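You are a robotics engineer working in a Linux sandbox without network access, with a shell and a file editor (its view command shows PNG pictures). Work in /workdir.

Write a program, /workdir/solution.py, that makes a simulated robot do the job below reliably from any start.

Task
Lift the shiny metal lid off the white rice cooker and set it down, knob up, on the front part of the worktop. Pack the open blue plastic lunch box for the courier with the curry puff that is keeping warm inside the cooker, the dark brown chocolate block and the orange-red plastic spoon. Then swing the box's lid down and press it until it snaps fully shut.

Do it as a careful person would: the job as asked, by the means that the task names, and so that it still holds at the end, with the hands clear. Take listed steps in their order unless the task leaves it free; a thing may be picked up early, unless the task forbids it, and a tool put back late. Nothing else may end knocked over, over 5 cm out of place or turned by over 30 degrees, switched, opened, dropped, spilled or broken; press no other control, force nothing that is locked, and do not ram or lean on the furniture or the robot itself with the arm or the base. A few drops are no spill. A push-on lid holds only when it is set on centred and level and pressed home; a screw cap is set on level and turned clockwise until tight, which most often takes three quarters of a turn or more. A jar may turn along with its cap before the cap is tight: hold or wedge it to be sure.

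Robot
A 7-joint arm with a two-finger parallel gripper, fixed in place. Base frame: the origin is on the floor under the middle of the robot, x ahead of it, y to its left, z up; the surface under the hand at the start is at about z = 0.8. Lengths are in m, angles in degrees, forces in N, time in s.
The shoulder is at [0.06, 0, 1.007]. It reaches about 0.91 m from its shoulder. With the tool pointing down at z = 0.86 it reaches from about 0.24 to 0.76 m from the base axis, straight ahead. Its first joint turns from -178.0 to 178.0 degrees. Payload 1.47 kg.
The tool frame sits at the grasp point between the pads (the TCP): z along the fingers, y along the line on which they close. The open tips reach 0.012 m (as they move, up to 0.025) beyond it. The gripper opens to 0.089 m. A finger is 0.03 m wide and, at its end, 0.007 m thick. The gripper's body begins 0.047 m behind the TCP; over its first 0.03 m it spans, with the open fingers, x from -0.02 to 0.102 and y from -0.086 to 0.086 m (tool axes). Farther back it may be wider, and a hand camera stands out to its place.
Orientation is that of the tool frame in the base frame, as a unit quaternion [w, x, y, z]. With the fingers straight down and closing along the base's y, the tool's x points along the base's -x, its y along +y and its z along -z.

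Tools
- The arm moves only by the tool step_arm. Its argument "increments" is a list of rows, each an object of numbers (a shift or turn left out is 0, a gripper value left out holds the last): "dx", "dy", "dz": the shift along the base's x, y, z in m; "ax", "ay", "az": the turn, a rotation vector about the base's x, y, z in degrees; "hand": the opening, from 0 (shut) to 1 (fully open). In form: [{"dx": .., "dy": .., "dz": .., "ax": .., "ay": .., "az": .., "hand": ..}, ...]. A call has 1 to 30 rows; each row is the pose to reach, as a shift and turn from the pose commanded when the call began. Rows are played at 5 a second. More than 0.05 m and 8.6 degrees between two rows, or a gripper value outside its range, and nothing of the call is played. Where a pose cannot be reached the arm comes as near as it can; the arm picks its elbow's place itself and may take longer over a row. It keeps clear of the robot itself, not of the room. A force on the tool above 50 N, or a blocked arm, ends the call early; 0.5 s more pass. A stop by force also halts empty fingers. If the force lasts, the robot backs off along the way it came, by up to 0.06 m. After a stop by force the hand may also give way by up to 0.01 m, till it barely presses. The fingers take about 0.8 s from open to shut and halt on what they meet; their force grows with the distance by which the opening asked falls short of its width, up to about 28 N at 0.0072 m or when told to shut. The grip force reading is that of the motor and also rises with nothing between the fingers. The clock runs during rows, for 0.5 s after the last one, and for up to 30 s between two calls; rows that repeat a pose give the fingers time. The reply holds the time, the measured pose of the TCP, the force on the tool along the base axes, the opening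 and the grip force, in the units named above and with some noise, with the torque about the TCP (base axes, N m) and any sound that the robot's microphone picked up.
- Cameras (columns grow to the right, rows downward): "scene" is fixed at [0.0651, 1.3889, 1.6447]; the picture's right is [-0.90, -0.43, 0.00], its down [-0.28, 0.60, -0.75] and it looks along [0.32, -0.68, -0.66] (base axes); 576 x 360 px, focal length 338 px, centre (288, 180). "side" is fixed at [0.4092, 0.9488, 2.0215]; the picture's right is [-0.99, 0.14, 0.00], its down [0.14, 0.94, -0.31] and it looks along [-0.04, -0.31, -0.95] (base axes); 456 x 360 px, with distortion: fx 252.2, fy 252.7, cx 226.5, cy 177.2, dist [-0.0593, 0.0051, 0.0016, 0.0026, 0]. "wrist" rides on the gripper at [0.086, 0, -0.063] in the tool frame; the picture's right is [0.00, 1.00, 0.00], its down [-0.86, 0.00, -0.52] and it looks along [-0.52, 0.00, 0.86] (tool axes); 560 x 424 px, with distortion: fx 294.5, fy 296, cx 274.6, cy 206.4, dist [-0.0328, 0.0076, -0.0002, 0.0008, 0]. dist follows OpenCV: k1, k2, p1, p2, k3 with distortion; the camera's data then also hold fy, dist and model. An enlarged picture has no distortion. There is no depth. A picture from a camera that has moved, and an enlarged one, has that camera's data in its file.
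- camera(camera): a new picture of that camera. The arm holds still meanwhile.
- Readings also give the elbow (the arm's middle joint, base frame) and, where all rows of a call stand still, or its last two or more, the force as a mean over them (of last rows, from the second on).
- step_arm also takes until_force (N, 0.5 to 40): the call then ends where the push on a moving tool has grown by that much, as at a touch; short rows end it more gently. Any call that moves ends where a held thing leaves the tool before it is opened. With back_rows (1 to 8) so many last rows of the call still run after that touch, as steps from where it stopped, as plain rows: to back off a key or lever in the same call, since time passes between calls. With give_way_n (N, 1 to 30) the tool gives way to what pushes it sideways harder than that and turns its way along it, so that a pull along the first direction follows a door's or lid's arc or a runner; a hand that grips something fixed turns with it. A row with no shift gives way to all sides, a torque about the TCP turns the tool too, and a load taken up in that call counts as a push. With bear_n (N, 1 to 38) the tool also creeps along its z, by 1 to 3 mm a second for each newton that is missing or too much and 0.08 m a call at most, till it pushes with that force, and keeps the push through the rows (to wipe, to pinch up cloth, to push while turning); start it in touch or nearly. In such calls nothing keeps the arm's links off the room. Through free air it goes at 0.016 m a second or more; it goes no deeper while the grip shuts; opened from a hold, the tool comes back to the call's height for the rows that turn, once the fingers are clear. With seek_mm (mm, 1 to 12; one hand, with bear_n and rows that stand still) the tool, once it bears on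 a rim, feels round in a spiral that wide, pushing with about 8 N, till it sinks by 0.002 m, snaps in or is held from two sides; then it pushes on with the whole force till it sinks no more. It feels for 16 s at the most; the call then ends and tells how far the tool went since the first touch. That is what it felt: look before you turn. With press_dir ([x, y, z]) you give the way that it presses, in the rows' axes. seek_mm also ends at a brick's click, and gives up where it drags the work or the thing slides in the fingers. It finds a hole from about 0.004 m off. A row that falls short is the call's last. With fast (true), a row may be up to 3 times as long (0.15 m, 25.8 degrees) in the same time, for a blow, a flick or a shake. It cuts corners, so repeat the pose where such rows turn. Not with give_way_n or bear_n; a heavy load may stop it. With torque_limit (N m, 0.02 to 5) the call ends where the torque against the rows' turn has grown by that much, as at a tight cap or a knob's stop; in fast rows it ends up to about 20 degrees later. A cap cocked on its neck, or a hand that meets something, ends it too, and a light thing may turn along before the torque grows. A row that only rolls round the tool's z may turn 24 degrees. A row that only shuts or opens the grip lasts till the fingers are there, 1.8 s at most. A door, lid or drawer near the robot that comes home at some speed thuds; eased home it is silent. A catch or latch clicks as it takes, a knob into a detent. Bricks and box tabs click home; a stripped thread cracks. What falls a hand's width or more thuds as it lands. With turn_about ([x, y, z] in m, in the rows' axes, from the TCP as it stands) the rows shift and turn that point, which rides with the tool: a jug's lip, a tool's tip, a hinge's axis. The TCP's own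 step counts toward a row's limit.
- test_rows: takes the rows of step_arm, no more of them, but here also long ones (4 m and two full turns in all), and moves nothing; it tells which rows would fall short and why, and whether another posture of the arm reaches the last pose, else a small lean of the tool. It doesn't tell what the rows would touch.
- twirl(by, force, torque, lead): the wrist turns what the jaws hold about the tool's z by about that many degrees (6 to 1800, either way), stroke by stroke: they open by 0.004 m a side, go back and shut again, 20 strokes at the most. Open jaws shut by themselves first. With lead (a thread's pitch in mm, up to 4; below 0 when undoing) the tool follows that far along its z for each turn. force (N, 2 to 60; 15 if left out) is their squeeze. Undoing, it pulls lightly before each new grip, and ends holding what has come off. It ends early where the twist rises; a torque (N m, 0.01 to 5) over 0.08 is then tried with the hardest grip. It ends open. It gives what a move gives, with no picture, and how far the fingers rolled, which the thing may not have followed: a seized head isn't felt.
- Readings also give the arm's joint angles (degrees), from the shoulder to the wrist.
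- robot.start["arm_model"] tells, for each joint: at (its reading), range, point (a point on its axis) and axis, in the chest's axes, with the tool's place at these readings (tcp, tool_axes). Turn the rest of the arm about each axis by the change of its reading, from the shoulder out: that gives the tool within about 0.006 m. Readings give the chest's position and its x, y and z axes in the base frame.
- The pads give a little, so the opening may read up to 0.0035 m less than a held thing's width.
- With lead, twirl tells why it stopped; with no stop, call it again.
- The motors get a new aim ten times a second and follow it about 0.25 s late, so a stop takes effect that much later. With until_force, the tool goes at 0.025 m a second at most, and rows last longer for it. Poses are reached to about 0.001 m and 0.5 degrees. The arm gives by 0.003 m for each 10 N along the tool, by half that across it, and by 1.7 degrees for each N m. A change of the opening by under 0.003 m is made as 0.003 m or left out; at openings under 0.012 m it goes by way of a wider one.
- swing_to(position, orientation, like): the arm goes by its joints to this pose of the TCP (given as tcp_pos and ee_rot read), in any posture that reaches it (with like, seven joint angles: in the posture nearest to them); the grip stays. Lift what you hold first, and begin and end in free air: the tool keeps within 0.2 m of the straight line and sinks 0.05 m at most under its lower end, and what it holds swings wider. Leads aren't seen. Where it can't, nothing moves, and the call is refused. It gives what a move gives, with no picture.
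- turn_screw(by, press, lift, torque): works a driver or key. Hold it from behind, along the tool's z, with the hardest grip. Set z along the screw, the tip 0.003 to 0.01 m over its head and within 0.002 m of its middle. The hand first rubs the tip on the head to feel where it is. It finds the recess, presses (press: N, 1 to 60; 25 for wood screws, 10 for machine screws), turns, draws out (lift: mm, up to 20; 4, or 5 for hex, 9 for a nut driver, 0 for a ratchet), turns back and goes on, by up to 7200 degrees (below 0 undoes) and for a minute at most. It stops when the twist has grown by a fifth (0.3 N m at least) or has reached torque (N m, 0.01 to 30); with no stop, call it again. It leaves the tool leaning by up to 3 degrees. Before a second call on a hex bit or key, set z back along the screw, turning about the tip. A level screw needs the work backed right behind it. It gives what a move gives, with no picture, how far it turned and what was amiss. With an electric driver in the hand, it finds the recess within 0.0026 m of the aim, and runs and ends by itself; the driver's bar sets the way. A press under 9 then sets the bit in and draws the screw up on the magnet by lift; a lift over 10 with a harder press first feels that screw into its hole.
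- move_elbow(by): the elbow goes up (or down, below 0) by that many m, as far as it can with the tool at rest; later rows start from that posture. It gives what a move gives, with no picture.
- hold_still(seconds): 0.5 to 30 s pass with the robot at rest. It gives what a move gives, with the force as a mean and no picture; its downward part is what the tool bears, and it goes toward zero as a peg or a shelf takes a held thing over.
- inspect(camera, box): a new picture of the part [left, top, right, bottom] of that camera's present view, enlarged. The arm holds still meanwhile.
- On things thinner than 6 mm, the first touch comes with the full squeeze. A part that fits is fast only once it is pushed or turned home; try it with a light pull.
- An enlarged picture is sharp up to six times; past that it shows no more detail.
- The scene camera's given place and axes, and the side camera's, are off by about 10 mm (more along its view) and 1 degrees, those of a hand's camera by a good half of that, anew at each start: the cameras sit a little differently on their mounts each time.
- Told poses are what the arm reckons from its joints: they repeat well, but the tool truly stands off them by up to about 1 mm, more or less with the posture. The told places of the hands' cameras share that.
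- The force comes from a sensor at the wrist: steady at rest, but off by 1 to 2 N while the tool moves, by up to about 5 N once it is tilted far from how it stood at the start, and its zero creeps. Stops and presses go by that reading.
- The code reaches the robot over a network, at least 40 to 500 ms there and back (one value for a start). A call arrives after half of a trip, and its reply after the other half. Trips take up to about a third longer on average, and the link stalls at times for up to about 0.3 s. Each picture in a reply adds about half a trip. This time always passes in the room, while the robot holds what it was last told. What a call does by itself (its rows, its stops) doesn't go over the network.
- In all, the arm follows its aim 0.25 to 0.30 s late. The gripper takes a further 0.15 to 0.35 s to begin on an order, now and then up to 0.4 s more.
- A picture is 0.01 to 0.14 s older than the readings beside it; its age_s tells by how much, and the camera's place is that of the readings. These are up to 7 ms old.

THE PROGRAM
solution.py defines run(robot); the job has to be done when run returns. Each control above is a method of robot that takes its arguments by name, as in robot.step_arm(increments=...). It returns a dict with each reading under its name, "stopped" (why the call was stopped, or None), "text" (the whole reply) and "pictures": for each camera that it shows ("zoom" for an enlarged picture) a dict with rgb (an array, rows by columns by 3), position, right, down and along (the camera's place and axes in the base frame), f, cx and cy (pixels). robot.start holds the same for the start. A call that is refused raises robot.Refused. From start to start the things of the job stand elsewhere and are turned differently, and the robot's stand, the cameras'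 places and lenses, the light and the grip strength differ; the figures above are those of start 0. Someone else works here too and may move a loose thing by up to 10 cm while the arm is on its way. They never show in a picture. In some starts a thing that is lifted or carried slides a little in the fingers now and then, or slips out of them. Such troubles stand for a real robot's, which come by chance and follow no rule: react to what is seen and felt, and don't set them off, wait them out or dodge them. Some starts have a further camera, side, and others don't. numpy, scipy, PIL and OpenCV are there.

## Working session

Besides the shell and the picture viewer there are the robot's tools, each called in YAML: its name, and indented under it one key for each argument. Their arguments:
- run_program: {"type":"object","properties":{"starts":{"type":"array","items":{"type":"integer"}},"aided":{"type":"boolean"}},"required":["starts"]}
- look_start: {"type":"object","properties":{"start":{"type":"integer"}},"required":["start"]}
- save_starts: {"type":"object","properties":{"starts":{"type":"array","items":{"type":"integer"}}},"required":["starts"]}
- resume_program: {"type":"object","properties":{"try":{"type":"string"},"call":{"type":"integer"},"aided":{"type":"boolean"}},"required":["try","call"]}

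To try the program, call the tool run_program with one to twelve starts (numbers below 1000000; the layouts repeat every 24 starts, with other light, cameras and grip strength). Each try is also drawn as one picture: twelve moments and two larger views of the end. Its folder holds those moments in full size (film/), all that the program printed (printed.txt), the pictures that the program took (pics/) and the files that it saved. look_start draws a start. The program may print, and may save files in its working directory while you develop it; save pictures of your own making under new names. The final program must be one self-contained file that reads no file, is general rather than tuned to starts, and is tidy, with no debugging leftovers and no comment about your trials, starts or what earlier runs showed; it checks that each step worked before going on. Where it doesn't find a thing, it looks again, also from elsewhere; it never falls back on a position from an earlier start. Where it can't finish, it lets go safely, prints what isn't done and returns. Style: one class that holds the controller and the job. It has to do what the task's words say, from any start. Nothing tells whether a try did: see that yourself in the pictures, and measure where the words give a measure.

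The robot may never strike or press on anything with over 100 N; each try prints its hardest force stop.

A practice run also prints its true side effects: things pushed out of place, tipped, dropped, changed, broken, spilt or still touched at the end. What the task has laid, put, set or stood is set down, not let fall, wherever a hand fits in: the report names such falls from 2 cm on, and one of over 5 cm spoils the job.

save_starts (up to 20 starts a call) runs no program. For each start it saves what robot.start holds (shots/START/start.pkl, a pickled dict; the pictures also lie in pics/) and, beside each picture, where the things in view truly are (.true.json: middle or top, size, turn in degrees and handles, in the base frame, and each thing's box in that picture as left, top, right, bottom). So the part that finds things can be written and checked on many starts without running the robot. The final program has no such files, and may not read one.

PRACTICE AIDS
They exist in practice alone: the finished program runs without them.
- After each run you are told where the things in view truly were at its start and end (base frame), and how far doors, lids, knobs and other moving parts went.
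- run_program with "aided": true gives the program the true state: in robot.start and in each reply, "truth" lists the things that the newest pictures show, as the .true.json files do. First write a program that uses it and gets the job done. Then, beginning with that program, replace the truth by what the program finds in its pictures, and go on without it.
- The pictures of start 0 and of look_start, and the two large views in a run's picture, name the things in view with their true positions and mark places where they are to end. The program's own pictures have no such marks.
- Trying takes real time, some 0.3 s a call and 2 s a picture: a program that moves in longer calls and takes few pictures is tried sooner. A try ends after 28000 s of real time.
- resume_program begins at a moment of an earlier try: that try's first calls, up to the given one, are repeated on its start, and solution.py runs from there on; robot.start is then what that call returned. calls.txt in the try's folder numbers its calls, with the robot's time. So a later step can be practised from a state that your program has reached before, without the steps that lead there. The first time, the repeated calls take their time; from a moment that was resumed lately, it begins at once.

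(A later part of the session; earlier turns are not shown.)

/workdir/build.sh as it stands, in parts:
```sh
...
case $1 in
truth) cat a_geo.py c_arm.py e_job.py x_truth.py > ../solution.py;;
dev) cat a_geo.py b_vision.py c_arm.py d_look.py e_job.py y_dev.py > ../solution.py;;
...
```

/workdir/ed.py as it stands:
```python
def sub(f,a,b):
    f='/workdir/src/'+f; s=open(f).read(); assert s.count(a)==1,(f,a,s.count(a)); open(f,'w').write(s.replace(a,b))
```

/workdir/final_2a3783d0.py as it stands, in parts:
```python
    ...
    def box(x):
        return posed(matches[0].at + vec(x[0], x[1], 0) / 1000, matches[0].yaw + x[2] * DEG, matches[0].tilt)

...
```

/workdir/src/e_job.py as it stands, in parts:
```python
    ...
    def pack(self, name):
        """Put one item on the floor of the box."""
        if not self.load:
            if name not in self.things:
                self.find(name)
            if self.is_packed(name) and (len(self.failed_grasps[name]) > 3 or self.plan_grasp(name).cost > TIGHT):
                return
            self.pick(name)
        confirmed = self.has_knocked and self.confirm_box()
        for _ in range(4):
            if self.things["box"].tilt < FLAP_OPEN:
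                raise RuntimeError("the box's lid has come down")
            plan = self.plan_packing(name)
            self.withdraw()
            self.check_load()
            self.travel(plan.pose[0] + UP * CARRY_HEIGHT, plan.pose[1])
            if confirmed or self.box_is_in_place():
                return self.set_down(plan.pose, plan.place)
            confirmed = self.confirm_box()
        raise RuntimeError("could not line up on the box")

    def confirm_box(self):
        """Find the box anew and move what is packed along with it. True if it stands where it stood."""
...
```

```bash
cd /workdir && cat t_box.py && cat ed.py && cat rep.sh && sed -n 1,140p src/a_geo.py
```

```text
import sys,glob,numpy as np,cv2,off,solution as S
from multiprocessing import Pool
def measure(view,box):
    blue=S.grown(view.masks['box'],-2,2)
    wider=[part[:,None]+S.block(*[(-0.008,0.008)]*3) for part in S.solids('box',box)]
    allowed=S.silhouette(view,[p.reshape(-1,3) for p in wider])
    tray=S.silhouette(view,[S.out_of(box,S.rounded_rectangle(S.BOX_INNER,0.02,S.BOX_RIM))])&~view.hidden
    found=np.any([b for b,_ in S.blobs(blue,2500) if np.any(b&allowed)]+[np.zeros_like(blue)],axis=0)
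    old=np.sum(found&~allowed)<1200 and np.sum(tray&blue)>=0.3*tray.sum()
    hull=np.zeros(blue.shape,np.uint8)
    if found.any(): cv2.fillConvexPoly(hull,cv2.convexHull(np.vstack(S.contours(found))),1)
    return old,int(np.sum(tray&(hull==0)&view.masks['pale'])),int(tray.sum())
def one(d):
    try: l=off.packer(d)
    except Exception: return []
    out=[]
    for i,s in enumerate(l.sh):
        if s['tag']=='check box':
            l.reply={'grip_width':s['width']}; v=l.develop(off.view(s)); b=off.things(s)['box']
            sh=[measure(v,S.posed(b.at+S.heading(a)*0.03,b.yaw,b.tilt)) for a in np.arange(6)*np.pi/3]
            out.append((d[5:],i,measure(v,b),sh))
    return out
if __name__=='__main__':
    ds=[d[:-9] for d in sorted(glob.glob('runs/0[234]*/maps.pkl'))][-75:]
    with Pool(2) as p: R=sum(p.map(one,ds),[])
    print(len(R),'old rejects',[(r[0],r[1]) for r in R if not r[2][0]][:8])
    print('largest',[(r[0],r[1],r[2][1]) for r in sorted(R,key=lambda r:-r[2][1])[:12]])
    sh=[m for r in R if r[2][0] for m in r[3]]
    for T in (1e9,2500,1200,600): print(T,'3 cm shifts caught %.2f'%np.mean([(not m[0]) or m[1]>T for m in sh]))
def sub(f,a,b):
    f='/workdir/src/'+f; s=open(f).read(); assert s.count(a)==1,(f,a,s.count(a)); open(f,'w').write(s.replace(a,b))
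#!/bin/bash
# usage: rep.sh NNN  -> unusual log lines
for d in runs/$1*; do echo == $d $(tail -1 $d/printed.txt | cut -c1-150); grep -E "UNSEEN|MOVED|RECOVER|stopped|thud" $d/log.txt | grep -v -E "touch$|touch heard: click" | cut -c1-${2:-160}; done
"""Take the lid off the rice cooker, pack the lunch box and snap it shut.

The hand's camera is calibrated on the fingers and the box. Things are found by fitting their
silhouettes to patches of their colour, grasps and routes are chosen by their clearance, and
each step is checked by sight or touch and repeated if it has not worked.
"""
from collections import defaultdict
from functools import cache
from itertools import cycle
from types import SimpleNamespace

import cv2
import numpy as np
from scipy import ndimage
from scipy.optimize import differential_evolution, least_squares
from scipy.signal import fftconvolve
from scipy.spatial.transform import Rotation

# Sizes are in metres, angles in radians unless they go through DEG.
DEG = np.pi / 180
UP = np.array([0.0, 0.0, 1.0])
TABLE = 0.8
FULL_OPENING, SMALLEST_GRIP_STEP = 0.089, 0.0031
TRAVEL_HEIGHT, SURVEY_HEIGHT, REACH = TABLE + 0.25, TABLE + 0.52, 0.91

POT_RADIUS, POT_FLOOR, POT_RIM = 0.09, TABLE + 0.042, TABLE + 0.16
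COOKER_RADIUS, LEVER_REACH, LEVER_TOP = 0.125, 0.145, TABLE + 0.09
LID_RADIUS, LID_RIM, LID_DOME, LID_HEIGHT, LID_SEAT = 0.101, 0.008, 0.027, 0.056, TABLE + 0.154
KNOB_RADIUS = 0.0185

BOX_HALF, BOX_INNER = np.array([0.105, 0.069]), np.array([0.091, 0.055])
BOX_FLOOR, BOX_RIM = TABLE + 0.004, TABLE + 0.043
HINGE = np.array([0.0, 0.071, TABLE + 0.044])
FLAP_DEPTH, FLAP_OPEN, FLAP_AJAR = 0.031, 105 * DEG, 3 * DEG
THUMB_BAR_HALF = np.array([0.035, 0.012])

SIZES = {"curry puff": np.array([0.076, 0.042, 0.022]),
         "chocolate": np.array([0.045, 0.032, 0.02]),
         "spoon": np.array([0.13, 0.039, 0.007])}
HANDLE_WIDTH, BOWL_LENGTH = 0.01, 0.06

# How each thing is gripped: spare opening, height of the fingertips and of the grip over its foot,
# the hand's most skew and roll, its least and most pitch, and its least, best and most shift along it.
# The spoon's thin handle is pinched with the corners of the pads, which reach down to the worktop.
GRASPS = {
    "lid": SimpleNamespace(spare=0.034, gap=0.028, height=0.048),
    "curry puff": SimpleNamespace(spare=0.016, gap=0.002, height=0.009, skew=4 * DEG, roll=16 * DEG,
                                  pitch=(0, 30 * DEG), along=(-0.012, 0.0, 0.012)),
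    "chocolate": SimpleNamespace(spare=0.022, gap=0.003, height=0.009, skew=8 * DEG, roll=12 * DEG,
                                 pitch=(0, 30 * DEG), along=(-0.006, 0.0, 0.006)),
    "spoon": SimpleNamespace(spare=0.018, gap=0.0, height=0.002, skew=10 * DEG, roll=3.5 * DEG,
                             pitch=(15 * DEG, 28 * DEG), along=(-0.048, -0.016, -0.013))}
HOVER, CARRY_HEIGHT, RELEASE_SPARE = 0.11, 0.057, 0.01

# The costs above which a pose is too tight to be worth trying, and too tight to be safe.
TIGHT, UNSAFE = 70, 130

# Where the items go in the box's frame; the lane along the hinge is kept for the spoon.
SLOTS = {"curry puff": [(0.038, -0.018), (-0.038, -0.018)],
         "chocolate": [(0.05, -0.02), (-0.05, -0.02)],
         "spoon": [(0.0, 0.028)]}
SPOON_LANE = 0.006

# The lid's middle is aimed this far behind the worktop's front edge.
LID_DEPTH = 0.18

# The lid and the search for a thing stay within this distance past the cooker, toward the crowded end.
MOST_ASIDE = 0.17

# The logarithm of the brightness from which a colour channel may be clipped.
CLIPPED = np.log(250)

CELL = 0.005
GRID = np.stack(np.meshgrid(np.arange(-0.2, 1.0, CELL), np.arange(-0.9, 1.0, CELL), TABLE,
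                            indexing="ij"), axis=-1)[:, :, 0]


# ---------------------------------------------------------------- geometry

def norm(v):
    return np.linalg.norm(v, axis=-1)


def unit(v):
    return v / np.maximum(norm(v), 1e-9)[..., None]


def dot(a, b):
    return np.sum(a * b, axis=-1)


def vec(x, y, z):
    return np.stack(np.broadcast_arrays(x, y, z), axis=-1).astype(float)


def heading(angle):
    return vec(np.cos(angle), np.sin(angle), 0)


def azimuth(v):
    return np.arctan2(v[..., 1], v[..., 0])


def flat(v):
    return v * [1, 1, 0]


def wrap(angle):
    return (angle + np.pi) % (2 * np.pi) - np.pi


def turn(rotation_vector):
    v = np.asarray(rotation_vector, float)
    return Rotation.from_rotvec(v.reshape(-1, 3)).as_matrix().reshape(v.shape + (3,))


def spin(angle):
    return turn(vec(0, 0, angle))


def apply(rotation, v):
    return np.einsum("...ij,...j->...i", rotation, v)


def attitude(yaw, pitch=0.0, roll=0.0):
    """Tool axes, fingers down, camera toward yaw. Pitch lifts the camera, roll one finger."""
    return (spin(yaw) @ turn(vec(roll, 0, 0)) @ turn(vec(0, -np.asarray(pitch), 0))
            @ np.diag([1.0, -1.0, -1.0]))


def lean_and_yaw(rotation):
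    """Split tool axes into a lean from upright (a rotation vector) and a yaw."""
    axis = np.cross(-UP, rotation[:, 2])
    lean = unit(axis) * np.arctan2(norm(axis), -rotation[2, 2])
    return lean, azimuth(turn(-lean) @ rotation[:, 0])


def corner_angle(a, b, opposite):
    """The angle between two sides of a triangle."""
    return np.arccos(np.clip((a ** 2 + b ** 2 - opposite ** 2) / (2 * a * b), -1, 1))
```

```bash
cd /workdir && sed -n 140,400p src/a_geo.py; cat src/b_vision.py
```

```text
    return np.arccos(np.clip((a ** 2 + b ** 2 - opposite ** 2) / (2 * a * b), -1, 1))


def excess(value, limit):
    return np.maximum(value - limit, 0)


def prism_distance(points, half, bottom, top, radius=0.0):
    """Signed distance to an upright prism on a rounded rectangle around the origin."""
    q = np.abs(points[..., :2]) - half + radius
    side = norm(np.maximum(q, 0)) + np.minimum(q.max(axis=-1), 0) - radius
    height = np.maximum(bottom - points[..., 2], points[..., 2] - top)
    return (np.hypot(np.maximum(side, 0), np.maximum(height, 0))
            + np.minimum(np.maximum(side, height), 0))


def cylinder_distance(points, radius, bottom, top):
    return prism_distance(points, radius, bottom, top, radius)


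def posed(at, yaw=0.0, tilt=0.0, roll=0.0):
    """A thing's place (the middle of its underside) and turn. The box's tilt is that of its lid."""
    return SimpleNamespace(at=at, yaw=yaw, tilt=tilt, roll=roll)


def own_axes(thing):
    """A thing's axes, but for its roll, which closing fingers undo."""
    return spin(thing.yaw) @ turn([0, -thing.tilt, 0])


def into(thing, points):
    """Base-frame points in the frame of a thing that has a place and a yaw."""
    return (points - flat(thing.at)) @ spin(thing.yaw)


def out_of(thing, points):
    return np.asarray(points) @ spin(thing.yaw).T + flat(thing.at)


def flap_axes(angle):
    """Axes of the box's lid in the box's frame; they are the box's own when it is shut."""
    return turn(vec(-angle, 0, 0))


def ring(radius, z, count=48):
    return heading(np.arange(count) * 2 * np.pi / count) * radius + UP * z


def rounded_rectangle(half, radius, z):
    angles = (np.arange(4)[:, None] + np.linspace(0, 1, 6)).ravel() * np.pi / 2
    signs = np.repeat([[1, 1], [-1, 1], [-1, -1], [1, -1]], 6, axis=0)
    centres = signs * (np.asarray(half) - radius)
    return vec(centres[:, 0], centres[:, 1], z) + heading(angles) * radius


def block(*ranges):
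    return np.stack(np.meshgrid(*ranges), axis=-1).reshape(-1, 3)


@cache
def shape(name):
    """The convex parts of a thing in its own frame; the box's lid is given shut, from its hinge."""
    if name == "box":
        tray, flap = (np.vstack([rounded_rectangle(BOX_HALF - inset, 0.022, z) for inset, z in levels])
                      for levels in ([(0.013, TABLE), (0.001, BOX_RIM)], [(0.002, 0), (0.002, 0.012), (0.0065, 0.028)]))
        return [tray, flap - flat(HINGE)]
    length, width, height = SIZES[name]
    if name == "spoon":
        bowl = ring(1, 0.005, 20) * [BOWL_LENGTH / 2, width / 2, 1] + [(length - BOWL_LENGTH) / 2, 0, 0]
        return [bowl, block((-length / 2, 0.01), (-HANDLE_WIDTH / 2, HANDLE_WIDTH / 2), (0, 0.003))]
    if name == "chocolate":
        foot = rounded_rectangle((length / 2, width / 2), 0.003, 0)
    else:
        arc = heading(np.linspace(0, np.pi, 13)) * [length / 2, width - 0.004, 0] - [0, width / 2 - 0.004, 0]
        foot = np.vstack([arc, block((-0.035, 0.035), -width / 2, 0)])
    return [np.vstack([foot + UP * 0.002, foot + UP * (height - 0.002)])]


def solids(name, thing):
    """The convex parts of a thing in the base frame."""
    if name == "box":
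        tray, flap = shape(name)
        return [out_of(thing, tray), out_of(thing, flap @ flap_axes(thing.tilt).T + HINGE)]
    axes = own_axes(thing) @ turn([thing.roll, 0, 0])
    return [part @ axes.T + thing.at for part in shape(name)]


def finger_parts(opening):
    """Generous convex parts that hold the fingers and their links, in tool axes."""
    y, tip = opening / 2, tip_reach(opening)
    pad = np.vstack([block((-0.017, 0.017), (y - 0.001, y + 0.009), tip + 0.001),
                     block((-0.017, 0.017), (y - 0.001, y + 0.017), tip - 0.042)])
    link = np.vstack([block((-0.016, 0.016), (y, y + 0.024), tip - 0.038),
                      block((-0.018, 0.018), (0.0, 0.045 + y / 2), -0.07)])
    return [part * [1, side, 1] for part in (pad, link) for side in (1, -1)]


def tip_reach(opening):
    """How far the fingertips stand beyond the TCP at this opening."""
    return np.sqrt(0.055 ** 2 - (opening / 2 - 0.009) ** 2) - 0.03


def hand_points(opening):
    """Points on the edges of the fingers, knuckles, body and camera, in tool axes."""
    y, tip = opening / 2, tip_reach(opening)
    swing = np.arcsin((y - 0.009) / 0.055) + 27 * DEG
    knuckle = (0.007, 0.035 + 0.056 * np.sin(swing), 0.056 * np.cos(swing) - 0.091)
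    both_sides = [
        [(0.016, y, tip - 0.04), (0.016, y, tip), (0.0, y, tip)],
        [(0.016, y + 0.007, tip - 0.04), (0.016, y + 0.007, tip)],
        [(0.009, y + 0.0135, tip - 0.009), (0.009, y + 0.0135, tip - 0.038),
         (0.009, y + 0.02, tip - 0.046), knuckle],
        [(0.029, 0.0, -0.047), (0.029, 0.03, -0.047), (0.038, 0.01, -0.15), (0.04, 0.02, -0.26)],
        [(0.018, 0.052, -0.047), (0.018, 0.047, -0.15), (0.02, 0.04, -0.26)]]
    one_side = [
        [(0.036, 0.005, -0.122), (0.0745, 0.013, -0.077), (0.0975, 0.013, -0.065),
         (0.1095, 0.013, -0.085), (0.0875, 0.013, -0.098)],
        [(-0.034, 0.018, -0.083), (-0.056, 0.018, -0.083), (-0.056, 0.018, -0.12)]]
    points = []
    for line in both_sides + one_side:
        mirrors = [(sx, sy, 1) for sx in ((1, -1) if line in both_sides else (1,)) for sy in (1, -1)]
        for a, b in zip(np.array(line), np.array(line[1:])):
            run = np.linspace(a, b, int(norm(b - a) / (0.016 if b[2] > -0.2 else 0.04)) + 2)
            points += [run * mirror for mirror in mirrors]
    return np.unique(np.round(np.vstack(points), 4), axis=0)


def outline(opening, load):
    """Points on the hand and on what it holds, in tool axes."""
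    return np.vstack([hand_points(opening)] + ([load.points] if load else []))


def lowest_tip(rotation, opening):
    """How far the lowest fingertip corner lies below the TCP."""
    down = -rotation[..., 2, :]
    return (0.016 * np.abs(down[..., 0]) + (opening / 2 + 0.007) * np.abs(down[..., 1])
            + tip_reach(opening) * down[..., 2])


def footprint(name):
    """Points around the foot of a thing, in its own frame."""
    if name == "lid":
        return ring(LID_RADIUS, 0, 40)
    half = SIZES[name][:2] / 2
    if name == "spoon":
        bowl = ring(1, 0, 12) * [BOWL_LENGTH / 2, half[1], 0] + [half[0] - BOWL_LENGTH / 2, 0, 0]
        handle = [(x, y * HANDLE_WIDTH / 2, 0) for x in np.linspace(-half[0], 0, 5) for y in (-1, 1)]
        return np.vstack([bowl, handle])
    corners = rounded_rectangle(half, 0.006 if name == "chocolate" else 0.015, 0)[::2]
    return np.vstack([corners, ring(1, 0, 4) * np.r_[half, 0]])


def dome_height(radius):
    """How high the lid's dome stands over its foot, this far from its middle."""
    return LID_DOME - (LID_DOME - LID_RIM) * np.minimum(radius / LID_RADIUS, 1) ** 2


def resting_on(lid, name, thing):
    """An item's pose, raised and tilted so that it rests on the lid and the worktop around it."""
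    points = footprint(name)
    radius = norm(flat(out_of(thing, points) - lid.at))
    ground = TABLE + dome_height(radius) * (radius < LID_RADIUS)
    slope = np.polyfit(points[:, 0], ground, 1)[0]
    return posed(flat(thing.at) + UP * np.max(ground - slope * points[:, 0]), thing.yaw, slope)


def grip_lines(name, thing):
    """The yaws of the hand at which an item can be gripped, each with its width there."""
    length, width = SIZES[name][0], HANDLE_WIDTH if name == "spoon" else SIZES[name][1]
    lines = [(thing.yaw, width), (thing.yaw + np.pi, width)]
    if name == "chocolate":
        lines += [(thing.yaw + np.pi / 2, length), (thing.yaw - np.pi / 2, length)]
    return lines


def grip_pose(name, thing, rot, width, along=0.0):
    """The tool pose with these axes whose fingers stand on either side of a thing."""
    style = GRASPS[name]
    middle = heading(thing.yaw) * np.asarray(along)[..., None] + UP * style.height
    rise = style.gap + lowest_tip(rot, width) - style.height
    lean = own_axes(thing) @ spin(-thing.yaw)
    return thing.at + apply(lean, middle + rot[..., 2] * (rise / rot[..., 2, 2])[..., None]), lean @ rot


def as_load(name, thing, pose, width):
    """How a thing sits in the hand: the tool's axes in its frame, its foot and outline in the tool's."""
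    pos, rot = pose
    axes = (spin(azimuth(rot[:, 0])) if name == "lid" else own_axes(thing)).T @ rot
    foot = (thing.at - pos) @ rot
    return SimpleNamespace(name=name, width=width, rot=axes, foot=foot, points=foot + footprint(name) @ axes)


def carried(pose, before, after):
    """A tool pose that has moved along with a thing."""
    rot = spin(after.yaw - before.yaw)
    return after.at + rot @ (pose[0] - before.at), rot @ pose[1]


def has_moved(before, after, distance, angle):
    return norm(after.at - before.at) > distance or abs(wrap(after.yaw - before.yaw)) > angle


def placed(points, pos, rot):
    """Points given in tool axes, for each of several tool poses."""
    return pos[..., None, :] + points @ np.swapaxes(rot, -1, -2)


def on_map(values, points):
    """What a map over GRID holds at these points."""
    cells = np.rint((points[..., :2] - GRID[0, 0, :2]) / CELL).astype(int)
    cells = np.clip(cells, 0, np.array(values.shape) - 1)
    return values[cells[..., 0], cells[..., 1]]


def signed_distance(inside):
    """For each cell of a map, how far it lies inside the marked area; negative outside."""
    return (ndimage.distance_transform_edt(inside) - ndimage.distance_transform_edt(~inside)) * CELL


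def shortfall(margin, distance):
    """A cost for coming closer than the margin: about one for the first millimetre."""
    missing = excess(margin, distance) * 1000
    return missing + missing ** 2 / 5


def search(cost, bounds, rounds=30):
    """Minimise a cost that takes one array of candidates per bounded variable."""
    found = differential_evolution(lambda x: cost(*x), bounds, maxiter=rounds, popsize=12, tol=0,
                                   seed=0, polish=False, vectorized=True, updating="deferred")
    return found.x, found.fun


def cheapest_profile(cost, heights, first, last):
    """The level at which to pass each station, given a cost for each station and level, and its total."""
    totals, choices = np.where(np.arange(len(heights)) == first, 0, np.inf), []
    for column in cost:
        climb = np.r_[0, np.cumsum((column[1:] + column[:-1]) / 2 * np.diff(heights) / 0.026)]
        options = totals[:, None] + np.abs(climb - climb[:, None]) + column
        choices.append(options.argmin(axis=0))
        totals = options.min(axis=0)
    levels = [last]
    for choice in choices[::-1]:
        levels.insert(0, choice[levels[0]])
    return np.maximum(levels[:-1], levels[1:]), totals[last]


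# ------------------------------------------------------------------ vision

def make_view(picture, tool):
    """A picture without distortion and with its colours as logarithms, its camera and the tool's pose."""
    lens = np.array([[picture["f"], 0, picture["cx"]], [0, picture.get("fy", picture["f"]), picture["cy"]], [0, 0, 1]])
    maps = cv2.initUndistortRectifyMap(lens, np.asarray(picture.get("dist", np.zeros(5)), float), None, lens,
                                       picture["rgb"].shape[1::-1], cv2.CV_32FC1)
    rgb = cv2.remap(picture["rgb"].astype(np.float32), *maps, cv2.INTER_LINEAR, borderMode=cv2.BORDER_REPLICATE)
    return SimpleNamespace(rgb=rgb, logs=np.log(cv2.GaussianBlur(rgb, (0, 0), 0.9) + 4), lens=lens, tool=tool,
                           eye=np.array(picture["position"]),
                           axes=np.column_stack([picture[axis] for axis in ("right", "down", "along")]))


def remounted(view, shift, twist=(0, 0, 0)):
    """The view with its camera shifted, and then turned about the TCP, both in tool axes."""
    pos, rot = view.tool
    twist = turn(rot @ twist)
    return SimpleNamespace(**{**vars(view), "eye": pos + twist @ (view.eye + rot @ shift - pos),
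                              "axes": twist @ view.axes})


def project(view, points):
    seen = (points - view.eye) @ view.axes @ view.lens.T
    return seen[..., :2] / np.maximum(seen[..., 2:], 1e-3)


def cast(view, pixel, height):
    """The point at this height that a pixel shows."""
    ray = view.axes @ np.linalg.solve(view.lens, np.r_[pixel, 1])
    return view.eye + ray * (height - view.eye[2]) / min(ray[2], -1e-3)


def sample(view, image, points):
    """What an image in the view's pixels holds at a sheet of points; zero outside the picture."""
    pixels = np.clip(project(view, points), -9, 9999).astype(np.float32)
    return cv2.remap(image.astype(np.float32), pixels[..., 0], pixels[..., 1], cv2.INTER_LINEAR)


def silhouette(view, parts):
    """The pixels that these convex parts cover."""
    mask = np.zeros(view.rgb.shape[:2], np.uint8)
    for part in parts:
        part = part[(part - view.eye) @ view.axes[:, 2] > 0.005]
        if len(part):
            corners = np.rint(np.clip(project(view, part), -8000, 8000) * 8).astype(np.int32)
            cv2.fillConvexPoly(mask, cv2.convexHull(corners), 1, shift=3)
    return mask > 0


def outside(view, parts, pixels):
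    """How far each pixel reaches outside the silhouette of these convex parts; negative inside."""
    distances = []
    for part in parts:
        corners = project(view, part)
        hull = corners[cv2.convexHull(corners.astype(np.float32), returnPoints=False)[:, 0]]
        normals = unit((np.roll(hull, -1, axis=0) - hull)[:, ::-1] * [1, -1]).T
        distances.append((pixels @ normals - (corners @ normals).max(axis=0)).max(axis=1))
    return np.min(distances, axis=0) + 0.5


def grown(mask, *steps):
    """A mask grown by each number of pixels in turn, or shrunk where that is below zero."""
    for step in steps:
        disc = cv2.getStructuringElement(cv2.MORPH_ELLIPSE, (2 * abs(step) + 1,) * 2)
        mask = (cv2.dilate if step > 0 else cv2.erode)(mask.astype(np.uint8), disc) > 0
    return mask


def contours(mask):
    return cv2.findContours(mask.astype(np.uint8), cv2.RETR_EXTERNAL, cv2.CHAIN_APPROX_NONE)[0]


def border(mask, hidden, most=120):
    """Pixels spread along the visible part of a mask's outer border."""
    pixels = np.vstack([np.zeros((0, 1, 2), int), *contours(mask)])[:, 0]
    pixels = pixels[~grown(hidden, 2)[pixels[:, 1], pixels[:, 0]]]
    return pixels[::len(pixels) // most + 1]


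def blobs(mask, least):
    """The connected patches of a mask with at least so many pixels, holes filled, and their middles."""
    for contour in contours(grown(mask, 2, -3, 1)):
        if cv2.contourArea(contour) >= least:
            blob = cv2.drawContours(np.zeros(mask.shape, np.uint8), [contour], 0, 1, cv2.FILLED) > 0
            yield blob, np.argwhere(blob).mean(axis=0)[::-1]


def trimmed(view, blob):
    """A blob with its border moved to where the colour is halfway between its own and its surroundings'."""
    core, near = grown(blob, -1), grown(blob, 3)
    gaps = []
    for region in (core, ~near):
        weight = region.astype(np.float32)
        mean = cv2.blur(view.rgb * weight[..., None], (11, 11)) / (cv2.blur(weight, (11, 11))[..., None] + 1e-6)
        gaps.append(norm(view.rgb - mean))
    return grown(core | (near & (gaps[0] < gaps[1])), 1, -1)


def worktop_tint(views):
    """Red and blue against green for the worktop, the commonest pale yellow in these views."""
    logs = np.vstack([view.logs[::3, ::3].reshape(-1, 3) for view in views])
    tints = logs[:, ::2] - logs[:, 1:2]
    pale = (logs[:, 1] > np.log(100)) & (np.abs(tints[:, 0] - 0.05) < 0.22) & (np.abs(tints[:, 1] + 0.38) < 0.42)
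    if pale.sum() < 500:
        raise RuntimeError("cannot see the worktop")
    yellow = pale & (tints[:, 1] < np.mean(np.percentile(tints[pale, 1], [10, 90])))
    tint = np.median(tints[yellow], axis=0)
    unclipped = yellow & (logs.max(axis=1) <= max(CLIPPED, np.percentile(logs[yellow].max(axis=1), 3)))
    return np.array([np.median(tints[unclipped, 0]), tint[1]])


def colour_masks(view, tint):
    """The pixels that have the colour of each kind of thing, judged against the worktop's."""
    red, blue = np.moveaxis(view.logs[..., ::2] - view.logs[..., 1:2] - tint, -1, 0)
    red_clipped, green_clipped = np.moveaxis(view.logs[..., :2] > CLIPPED, -1, 0)
    red = np.where(red_clipped, np.maximum(red, 0), red)
    red = np.where(green_clipped, np.minimum(red, 0), red)
    light = view.logs[..., 1] - np.log(60)
    brown = (red + 0.25 * blue + 0.02 * light ** 2 > 0.145 + 0.03 * light) & (red > 0.1)
    yellow = ~brown & (red > -0.15) & (light > -0.6) & (blue < np.minimum(0.33 * light - 0.12, 0.13 * light - 0.03))
    pale = (np.abs(red + 0.02) < 0.14) & ((np.abs(blue - 0.12) < 0.32) | (red_clipped & green_clipped)) & (light > 0)
    glossy_orange = red_clipped & (red > 0.04 + np.abs(blue) / 2) & (blue > -0.13)
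    masks = {
        "box": (blue + 0.6 * red > 0.33) & (red < -0.04) & (light > -1) & (light < 1.3),
        "spoon": ((red > 0.3) & (red + 0.3 * light > 0.55)) | glossy_orange,
        "chocolate": brown & (red + 0.3 * light < 0.55) & (light > -1.7) & (light < 0.85),
        "curry puff": yellow & (red - 0.5 * blue > 0.11),
        "yellow": yellow,
        "worktop": pale & (blue + 0.8 * red < 0.075),
        "floor": pale & (blue + 0.8 * red > 0.1) & (light > 0.5) & (view.logs[..., 2] < np.log(205)) & ~green_clipped,
        "pale": pale,
        "dull": (np.abs(red) < 0.25) & (np.abs(blue - 0.05) < 0.4)}
    return {kind: mask & ~view.hidden for kind, mask in masks.items()}


def robust_fit(misfit, starts, keep=3):
    """The numbers that make a misfit in pixels smallest, stray pixels aside, from the best of the starts."""
    for loss in ("soft_l1", "cauchy"):
        fits = [least_squares(misfit, start, loss=loss, xtol=1e-4, ftol=1e-3, max_nfev=20) for start in starts]
        starts = [fit.x for fit in sorted(fits, key=lambda fit: fit.cost)[:keep]]
    return starts[0]


def mount_shift(views):
    """How far the hand's camera sits off its told place, in tool axes, going by the open fingers."""
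    view, brightest = views[0], np.max([view.logs.mean(axis=-1) for view in views], axis=0)
    y, tip = FULL_OPENING / 2, tip_reach(FULL_OPENING) - 0.0003
    pad = np.vstack([block((-0.0146, 0.0146), (y + 0.0004, y + 0.0077), tip),
                     block((-0.0146, 0.0146), (y + 0.0004, y + 0.0098), tip - 0.04)])
    pads = [placed(pad * [1, side, 1], *view.tool) for side in (1, -1)]
    rows, pixels = np.indices(brightest.shape)[0], []
    for pad in pads:
        expected = silhouette(view, [pad])
        labels = ndimage.label(grown(brightest < np.percentile(brightest[expected], 25) + 0.8, -2, 2))[0]
        finger = labels == np.bincount(labels[expected & (labels > 0)], minlength=1).argmax()
        pixels.append(border(finger, rows > rows[finger].min() + 95))

    def misfit(shift):
        return outside(remounted(view, shift / 1000), pads, np.vstack(pixels))

    if min(map(len, pixels)) > 40:
        shift = robust_fit(misfit, [np.zeros(3)])
        if np.median(np.abs(misfit(shift))) < 1.5 and norm(shift) < 30:
            return shift / 1000
    raise RuntimeError("cannot make out the fingers")


def mount_twist(matches):
    """The turn of the hand's camera at which several views of the box agree, and the box's pose."""
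    def box(x):
        return posed(matches[0].at + vec(x[0], x[1], 0) / 1000, matches[0].yaw + x[2] * DEG, matches[0].tilt)

    def misfit(x):
        return np.concatenate([5 * x[3:]] + [outside(remounted(match.view, np.zeros(3), x[3:] * DEG),
                                                     solids("box", box(x)), match.pixels) for match in matches])

    best = robust_fit(misfit, [np.zeros(6)])
    return best[3:] * DEG, box(best)


def scored(found, view, name, blob, hidden):
    """A thing's pose with how well it covers a blob, and how much of it is in view."""
    parts = solids(name, found)
    model = silhouette(view, parts) & ~hidden
    found.score = np.sum(model & (blob | view.masks[name])) / max(np.sum(model | (blob & ~hidden)), 1)
    found.shown = np.mean(sample(view, ~hidden, np.vstack(parts)[None]))
    found.view, found.pixels = view, border(blob, hidden)
    return found


def fit_level(view, name, blob, hidden, guesses):
    """Slide and turn a thing from the guesses until its silhouette matches a blob."""
    pixels = border(blob, hidden)
    if len(pixels) < 20:
        return None

    def thing(x):
        return posed(vec(x[0] / 1000, x[1] / 1000, guesses[0].at[2]), x[2] * DEG, guesses[0].tilt)

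    best = robust_fit(lambda x: outside(view, solids(name, thing(x)), pixels),
                      [np.r_[guess.at[:2] * 1000, guess.yaw / DEG] for guess in guesses])
    return scored(thing(best), view, name, blob, hidden)


def fit_propped(level, blob, earlier):
    """Fit a spoon that lies on other things, also to earlier matches of it from elsewhere."""
    sight = level.view.eye - level.at

    def spoon(x):
        return posed(level.at + (vec(x[0], x[1], 0) + sight / sight[2] * abs(x[2])) / 1000, *(x[3:] * DEG))

    def misfit(x):
        parts = solids("spoon", spoon(x))
        return np.concatenate([x[4:] / 12] + [outside(match.view, parts, match.pixels) for match in [level] + earlier])

    best = robust_fit(misfit, [[0, 0, 25, level.yaw / DEG, tilt, roll] for tilt in (-25, 0, 25) for roll in (-25, 25)])
    return scored(spoon(best), level.view, "spoon", blob, level.view.hidden)


def best_of(matches):
    return max(filter(None, matches), key=lambda match: match.score * min(match.shown + 0.3, 1), default=None)


def is_plain(match):
    return match is not None and match.score > 0.68 and match.shown > 0.5


def circle_scores(views, sheet, radius):
    """For each point of a level sheet, how much of a circle around it runs along edges in the views."""
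    radius /= sheet[1, 0, 0] - sheet[0, 0, 0]
    steps = np.arange(-int(radius) - 3, int(radius) + 4)
    offsets = steps[:, None] + 1j * steps
    band = np.exp(-(np.abs(offsets) - radius) ** 2)
    edges, shown = 0, 0
    for view in views:
        top, visible = sample(view, view.logs, sheet), grown(sample(view, ~view.hidden, sheet) > 0.99, -2)
        slopes = ((cv2.Sobel(top, -1, 0, 1) + 1j * cv2.Sobel(top, -1, 1, 0)) ** 2).sum(axis=-1)
        edges, shown = edges + visible * slopes / (np.abs(slopes) + 0.3), shown + visible
    return (fftconvolve(edges, band * np.exp(-2j * np.angle(offsets)), "same").real
            / np.maximum(fftconvolve(shown, band, "same"), 0.6 * len(views) ** 0.5 * band.sum()))


def peak(scores):
    return np.unravel_index(scores.argmax(), scores.shape)


def patch(centre, reach, cell=0.001):
    steps = np.arange(-reach, reach, cell)
    return centre + vec(steps[:, None], steps, 0)


def votes(views, masks, height=TABLE):
    """A map of how many of the views show their mask at this height."""
    return sum(sample(view, mask, flat(GRID) + UP * height) for view, mask in zip(views, masks))


def metal_discs(views, foot):
    """A map of how well the views show a dull disc of the lid's size that stands at this height."""
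    dull, shown = (ndimage.uniform_filter(votes(views, masks, foot + LID_RIM), 28)
                   for masks in ([view.masks["dull"] for view in views], [~view.hidden for view in views]))
    return (circle_scores(views, flat(GRID) + UP * (foot + LID_RIM), LID_RADIUS)
            * np.clip(2 * dull / (shown + 0.01) - 0.4, 0, 1))


def fit_lid(view, near, reach):
    """The lid within reach of a place, knob up and maybe a little propped, scored by how well knob and rim show."""
    options = []
    for rise in (0, 0.006, 0.012):
        sheet = patch(near + UP * rise, LID_RADIUS + reach)
        knob = circle_scores([view], sheet + UP * (LID_HEIGHT - 0.002), KNOB_RADIUS - 0.0015)
        rim = ndimage.maximum_filter(circle_scores([view], sheet + UP * LID_RIM, LID_RADIUS), 7)
        best = peak((knob + 0.5 * rim) * (norm(flat(sheet - near)) < reach))
        found = posed(sheet[best])
        found.score, found.shown = min(1.25 * knob[best], 2.2 * rim[best]), 1.0
        options.append((rim[best] - 6 * rise, found))
    return max(options, key=lambda option: option[0])[1]


def front_edge(views):
    """The direction into the worktop and the offset of the line that best parts it from the floor."""
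    top, floor = (votes(views, [view.masks[kind] for view in views])[::2, ::2] for kind in ("worktop", "floor"))
    seen = top + floor > 0.5
    points, sides = GRID[::2, ::2][seen], np.sign(top - floor)[seen]
    options = []
    for inward in heading(np.arange(360) * DEG):
        behind = np.cumsum(np.bincount(((points @ inward + 1.5) / CELL).astype(int), sides))
        options.append((behind.min(), inward, (behind.argmin() + 1) * CELL - 1.5))
    return min(options, key=lambda option: option[0])[1:]
```

```bash
cd /workdir && python3 - <<'E'
from ed import sub
sub('e_job.py','''        """Put one item on the floor of the box."""
        if not self.load:
''','''        """Put one item on the floor of the box. After a mishap, look whether the box is as it was."""
        in_doubt = self.has_knocked or self.load is not None
        if not self.load:
''')
sub('e_job.py','confirmed = self.has_knocked and self.confirm_box()','confirmed = in_doubt and self.confirm_box()')
E
./build.sh dev; sed -i 's/for T in (1e9,2500,1200,600)/for T in (1e9,12000,2500)/' t_box.py; time python3 t_box.py
```

```text
282 old rejects []
largest [('046_start168', 32, 24080), ('046_start168', 31, 24022), ('046_start168', 35, 23805), ('046_start168', 33, 23762), ('046_start168', 34, 23714), ('046_start171', 14, 9288), ('029_start105', 14, 7112), ('046_start167', 14, 5139), ('026_start116', 13, 5104), ('029_start120', 14, 4379), ('036_start263', 14, 4360), ('029_start130', 14, 4306)]
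1000000000.0 3 cm shifts caught 0.57
12000 3 cm shifts caught 0.61
2500 3 cm shifts caught 0.84
real	0m49.868s
user	1m34.937s
sys	0m1.287s
```

```bash
cd /workdir; ls runs | tail -30; ls runs | wc -l
```

```text
039_start166
040_start159
041_start102
041_start133
041_start139
041_start144
041_start154
041_start159
042_start167
042_start168
042_start169
042_start170
042_start171
042_start172
042_start173
042_start174
042_start175
042_start176
042_start177
042_start178
043_start175
044_start175
045_start168
045_start171
045_start175
045_start178
046_start167
046_start168
046_start171
046_start178
194
```

```bash
cd /workdir && cat runs/*/log.txt 2>/dev/null | grep MOVED | sed -E 's/^[0-9. ]+//' | awk '{print $1,$2,$3}' | sort | uniq -c | sort -rn | head; grep -l "MOVED" runs/*/log.txt | wc -l; ls runs/*/log.txt | wc -l; cat src/y_dev.py; cat off.py
```

```text
     27 SEEN curry puff
      2 SEEN spoon [
      2 SEEN chocolate [
      1 SEEN spoon [0.7736
      1 SEEN spoon [0.4465
      1 SEEN spoon [0.4123
      1 SEEN spoon [0.3724
      1 SEEN spoon [0.3457
      1 SEEN spoon [0.3366
      1 SEEN chocolate [0.4617
31
140


import pickle, time, traceback
class Dev(LunchPacker):
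    def __init__(self, robot):
        self.shots = []; self.log = open('log.txt', 'w'); self.t0 = time.process_time(); self.costs = []; self.tag = 'survey'
        super().__init__(robot)
        self.keep('start', robot.start)
    def say(self, *a):
        print(*a, file=self.log, flush=True)
    def recover(self):
        self.say('RECOVER', traceback.format_exc().strip().split('\n')[-1][:150]); super().recover()
    def note(self, reply):
        super().note(reply)
        extra = [l for l in reply['text'].split('\n') if l.startswith('heard')]
        self.say(f"  t{reply['clock']:.0f}", reply['tcp_pos'], 'F', reply['force'], 'w', reply['grip_width'], reply['grasp_force'], [int(j) for j in reply['joint angles']], (reply['stopped'] or '').replace('the force on the tool changed by as much as was asked', 'touch').split('; the commanded')[0], *extra)
    def keep(self, tag, r):
        pic = dict(r['pictures']['wrist']); pic['rgb'] = cv2.imencode('.png', pic['rgb'])[1]
        things = {k: (t.at, t.yaw, t.tilt, t.roll) for k, t in self.things.items()}
        self.shots.append(dict(tag=tag, cam='wrist', pic=pic, truth=r.get('truth'), pos=self.pos, rot=self.rot, width=self.reply['grip_width'], load=self.load and vars(self.load), things=things, clock=self.reply['clock']))
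        self.say('PIC', len(self.shots) - 1, tag)
    def take_picture(self):
        r = self.robot.camera(camera='wrist'); self.keep(self.tag, r)
        return make_view(r['pictures']['wrist'], (self.pos, self.rot))
    def find_cooker(self, views):
        super().find_cooker(views); self.tag = 'overview'
    def look_around(self, *a):
        self.tag = 'survey'; return super().look_around(*a)
    def spot(self, name, view=None):
        self.tag = 'spot ' + name; old = self.things.get(name); t0 = time.process_time()
        ok = super().spot(name, view); t = self.things.get(name)
        if ok: self.say('SEEN', name, np.round(t.at, 4), round(t.yaw / DEG), round(t.tilt / DEG), f'score {t.score:.2f} shown {t.shown:.2f}', old and ('MOVED' if has_moved(old, t, 0.012, 12 * DEG) else '') + f' d {norm(t.at - old.at) * 1000:.0f}', f'{time.process_time() - t0:.1f}s')
        else: self.say('UNSEEN', name)
        return ok
    def box_is_in_place(self):
        self.tag = 'check box'; ok = super().box_is_in_place(); self.say('BOX', 'ok' if ok else 'MOVED'); return ok
    def survey(self):
        super().survey()
        self.say('SURVEY', np.round(self.mount[0] * 1000, 1), np.round(self.mount[1] / DEG, 2), self.tint, round(azimuth(self.inward) / DEG), self.edge, {k: (np.round(t.at, 3).tolist(), round(t.yaw / DEG)) for k, t in self.things.items()})
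        pickle.dump((self.room, self.headroom, self.inward, self.edge), open('maps.pkl', 'wb'))
    def travel(self, pos, rot):
        t = time.process_time(); super().travel(pos, rot); self.say(f'TRAVEL {time.process_time() - t:.1f}s', self.load and self.load.name)
    def run(self):
        try: super().run()
        finally:
            pickle.dump(self.shots, open('shots.pkl', 'wb'))
            print(' '.join(self.costs), f"cpu {time.process_time() - self.t0:.0f} t {self.reply['clock']:.0f}")

def _wrap(name):
    def f(self, *a):
        t = time.process_time(); p = getattr(LunchPacker, name)(self, *a)
        rot = p.rot if hasattr(p, 'rot') else p.pose[1]; pos = p.way[0] if hasattr(p, 'way') else p.pose[0]
        s = self.polar(pos, rot, self.posture(pos, rot).joints[6])
        a = [x for x in a if isinstance(x, str)]
        self.say('PLAN', name, *a, f'cost {p.cost:.1f}', np.round(pos, 3), 'r %.2f' % s[0], 'yaw,lean', np.round(s[2:] / DEG), f'{time.process_time() - t:.1f}s')
        if name != 'plan_view' and (name != 'plan_lid_spot' or self.load): self.costs.append(f"{name[5:7]}{(a[0][:2] if a else '')}={p.cost:.0f}")
        return p
    return f
for _n in ('plan_grasp', 'plan_knob_grasp', 'plan_packing', 'plan_lid_spot', 'plan_swing', 'plan_view'):
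    setattr(Dev, _n, _wrap(_n))

def run(robot):
    Dev(robot).run()
# offline packer from a saved run
import pickle,numpy as np,cv2,solution as S
START=pickle.load(open('shots/0/start.pkl','rb'))
class R: start=START; Refused=KeyError
def load(d):
    sh=pickle.load(open(d+'/shots.pkl','rb'))
    for s in sh: s['pic']['rgb']=cv2.imdecode(s['pic']['rgb'],1)
    return sh
def view(s): return S.make_view(s['pic'],(s['pos'],s['rot']))
def things(s): return {k:S.posed(*v) for k,v in s['things'].items()}
def packer(d,calibrate=True):
    sh=load(d); l=S.LunchPacker(R); l.sh=sh
    l.room,l.headroom,l.inward,l.edge=pickle.load(open(d+'/maps.pkl','rb'))[:4]
    if calibrate: l.views=l.calibrate([view(s) for s in sh if s['tag'] in('start','survey')])
    return l
def kitchen(l,p):
    c=l.things['cooker'].at; d=p-c
    return np.array([0.69+d@l.inward,0.295+d@np.cross(S.UP,l.inward)])
```

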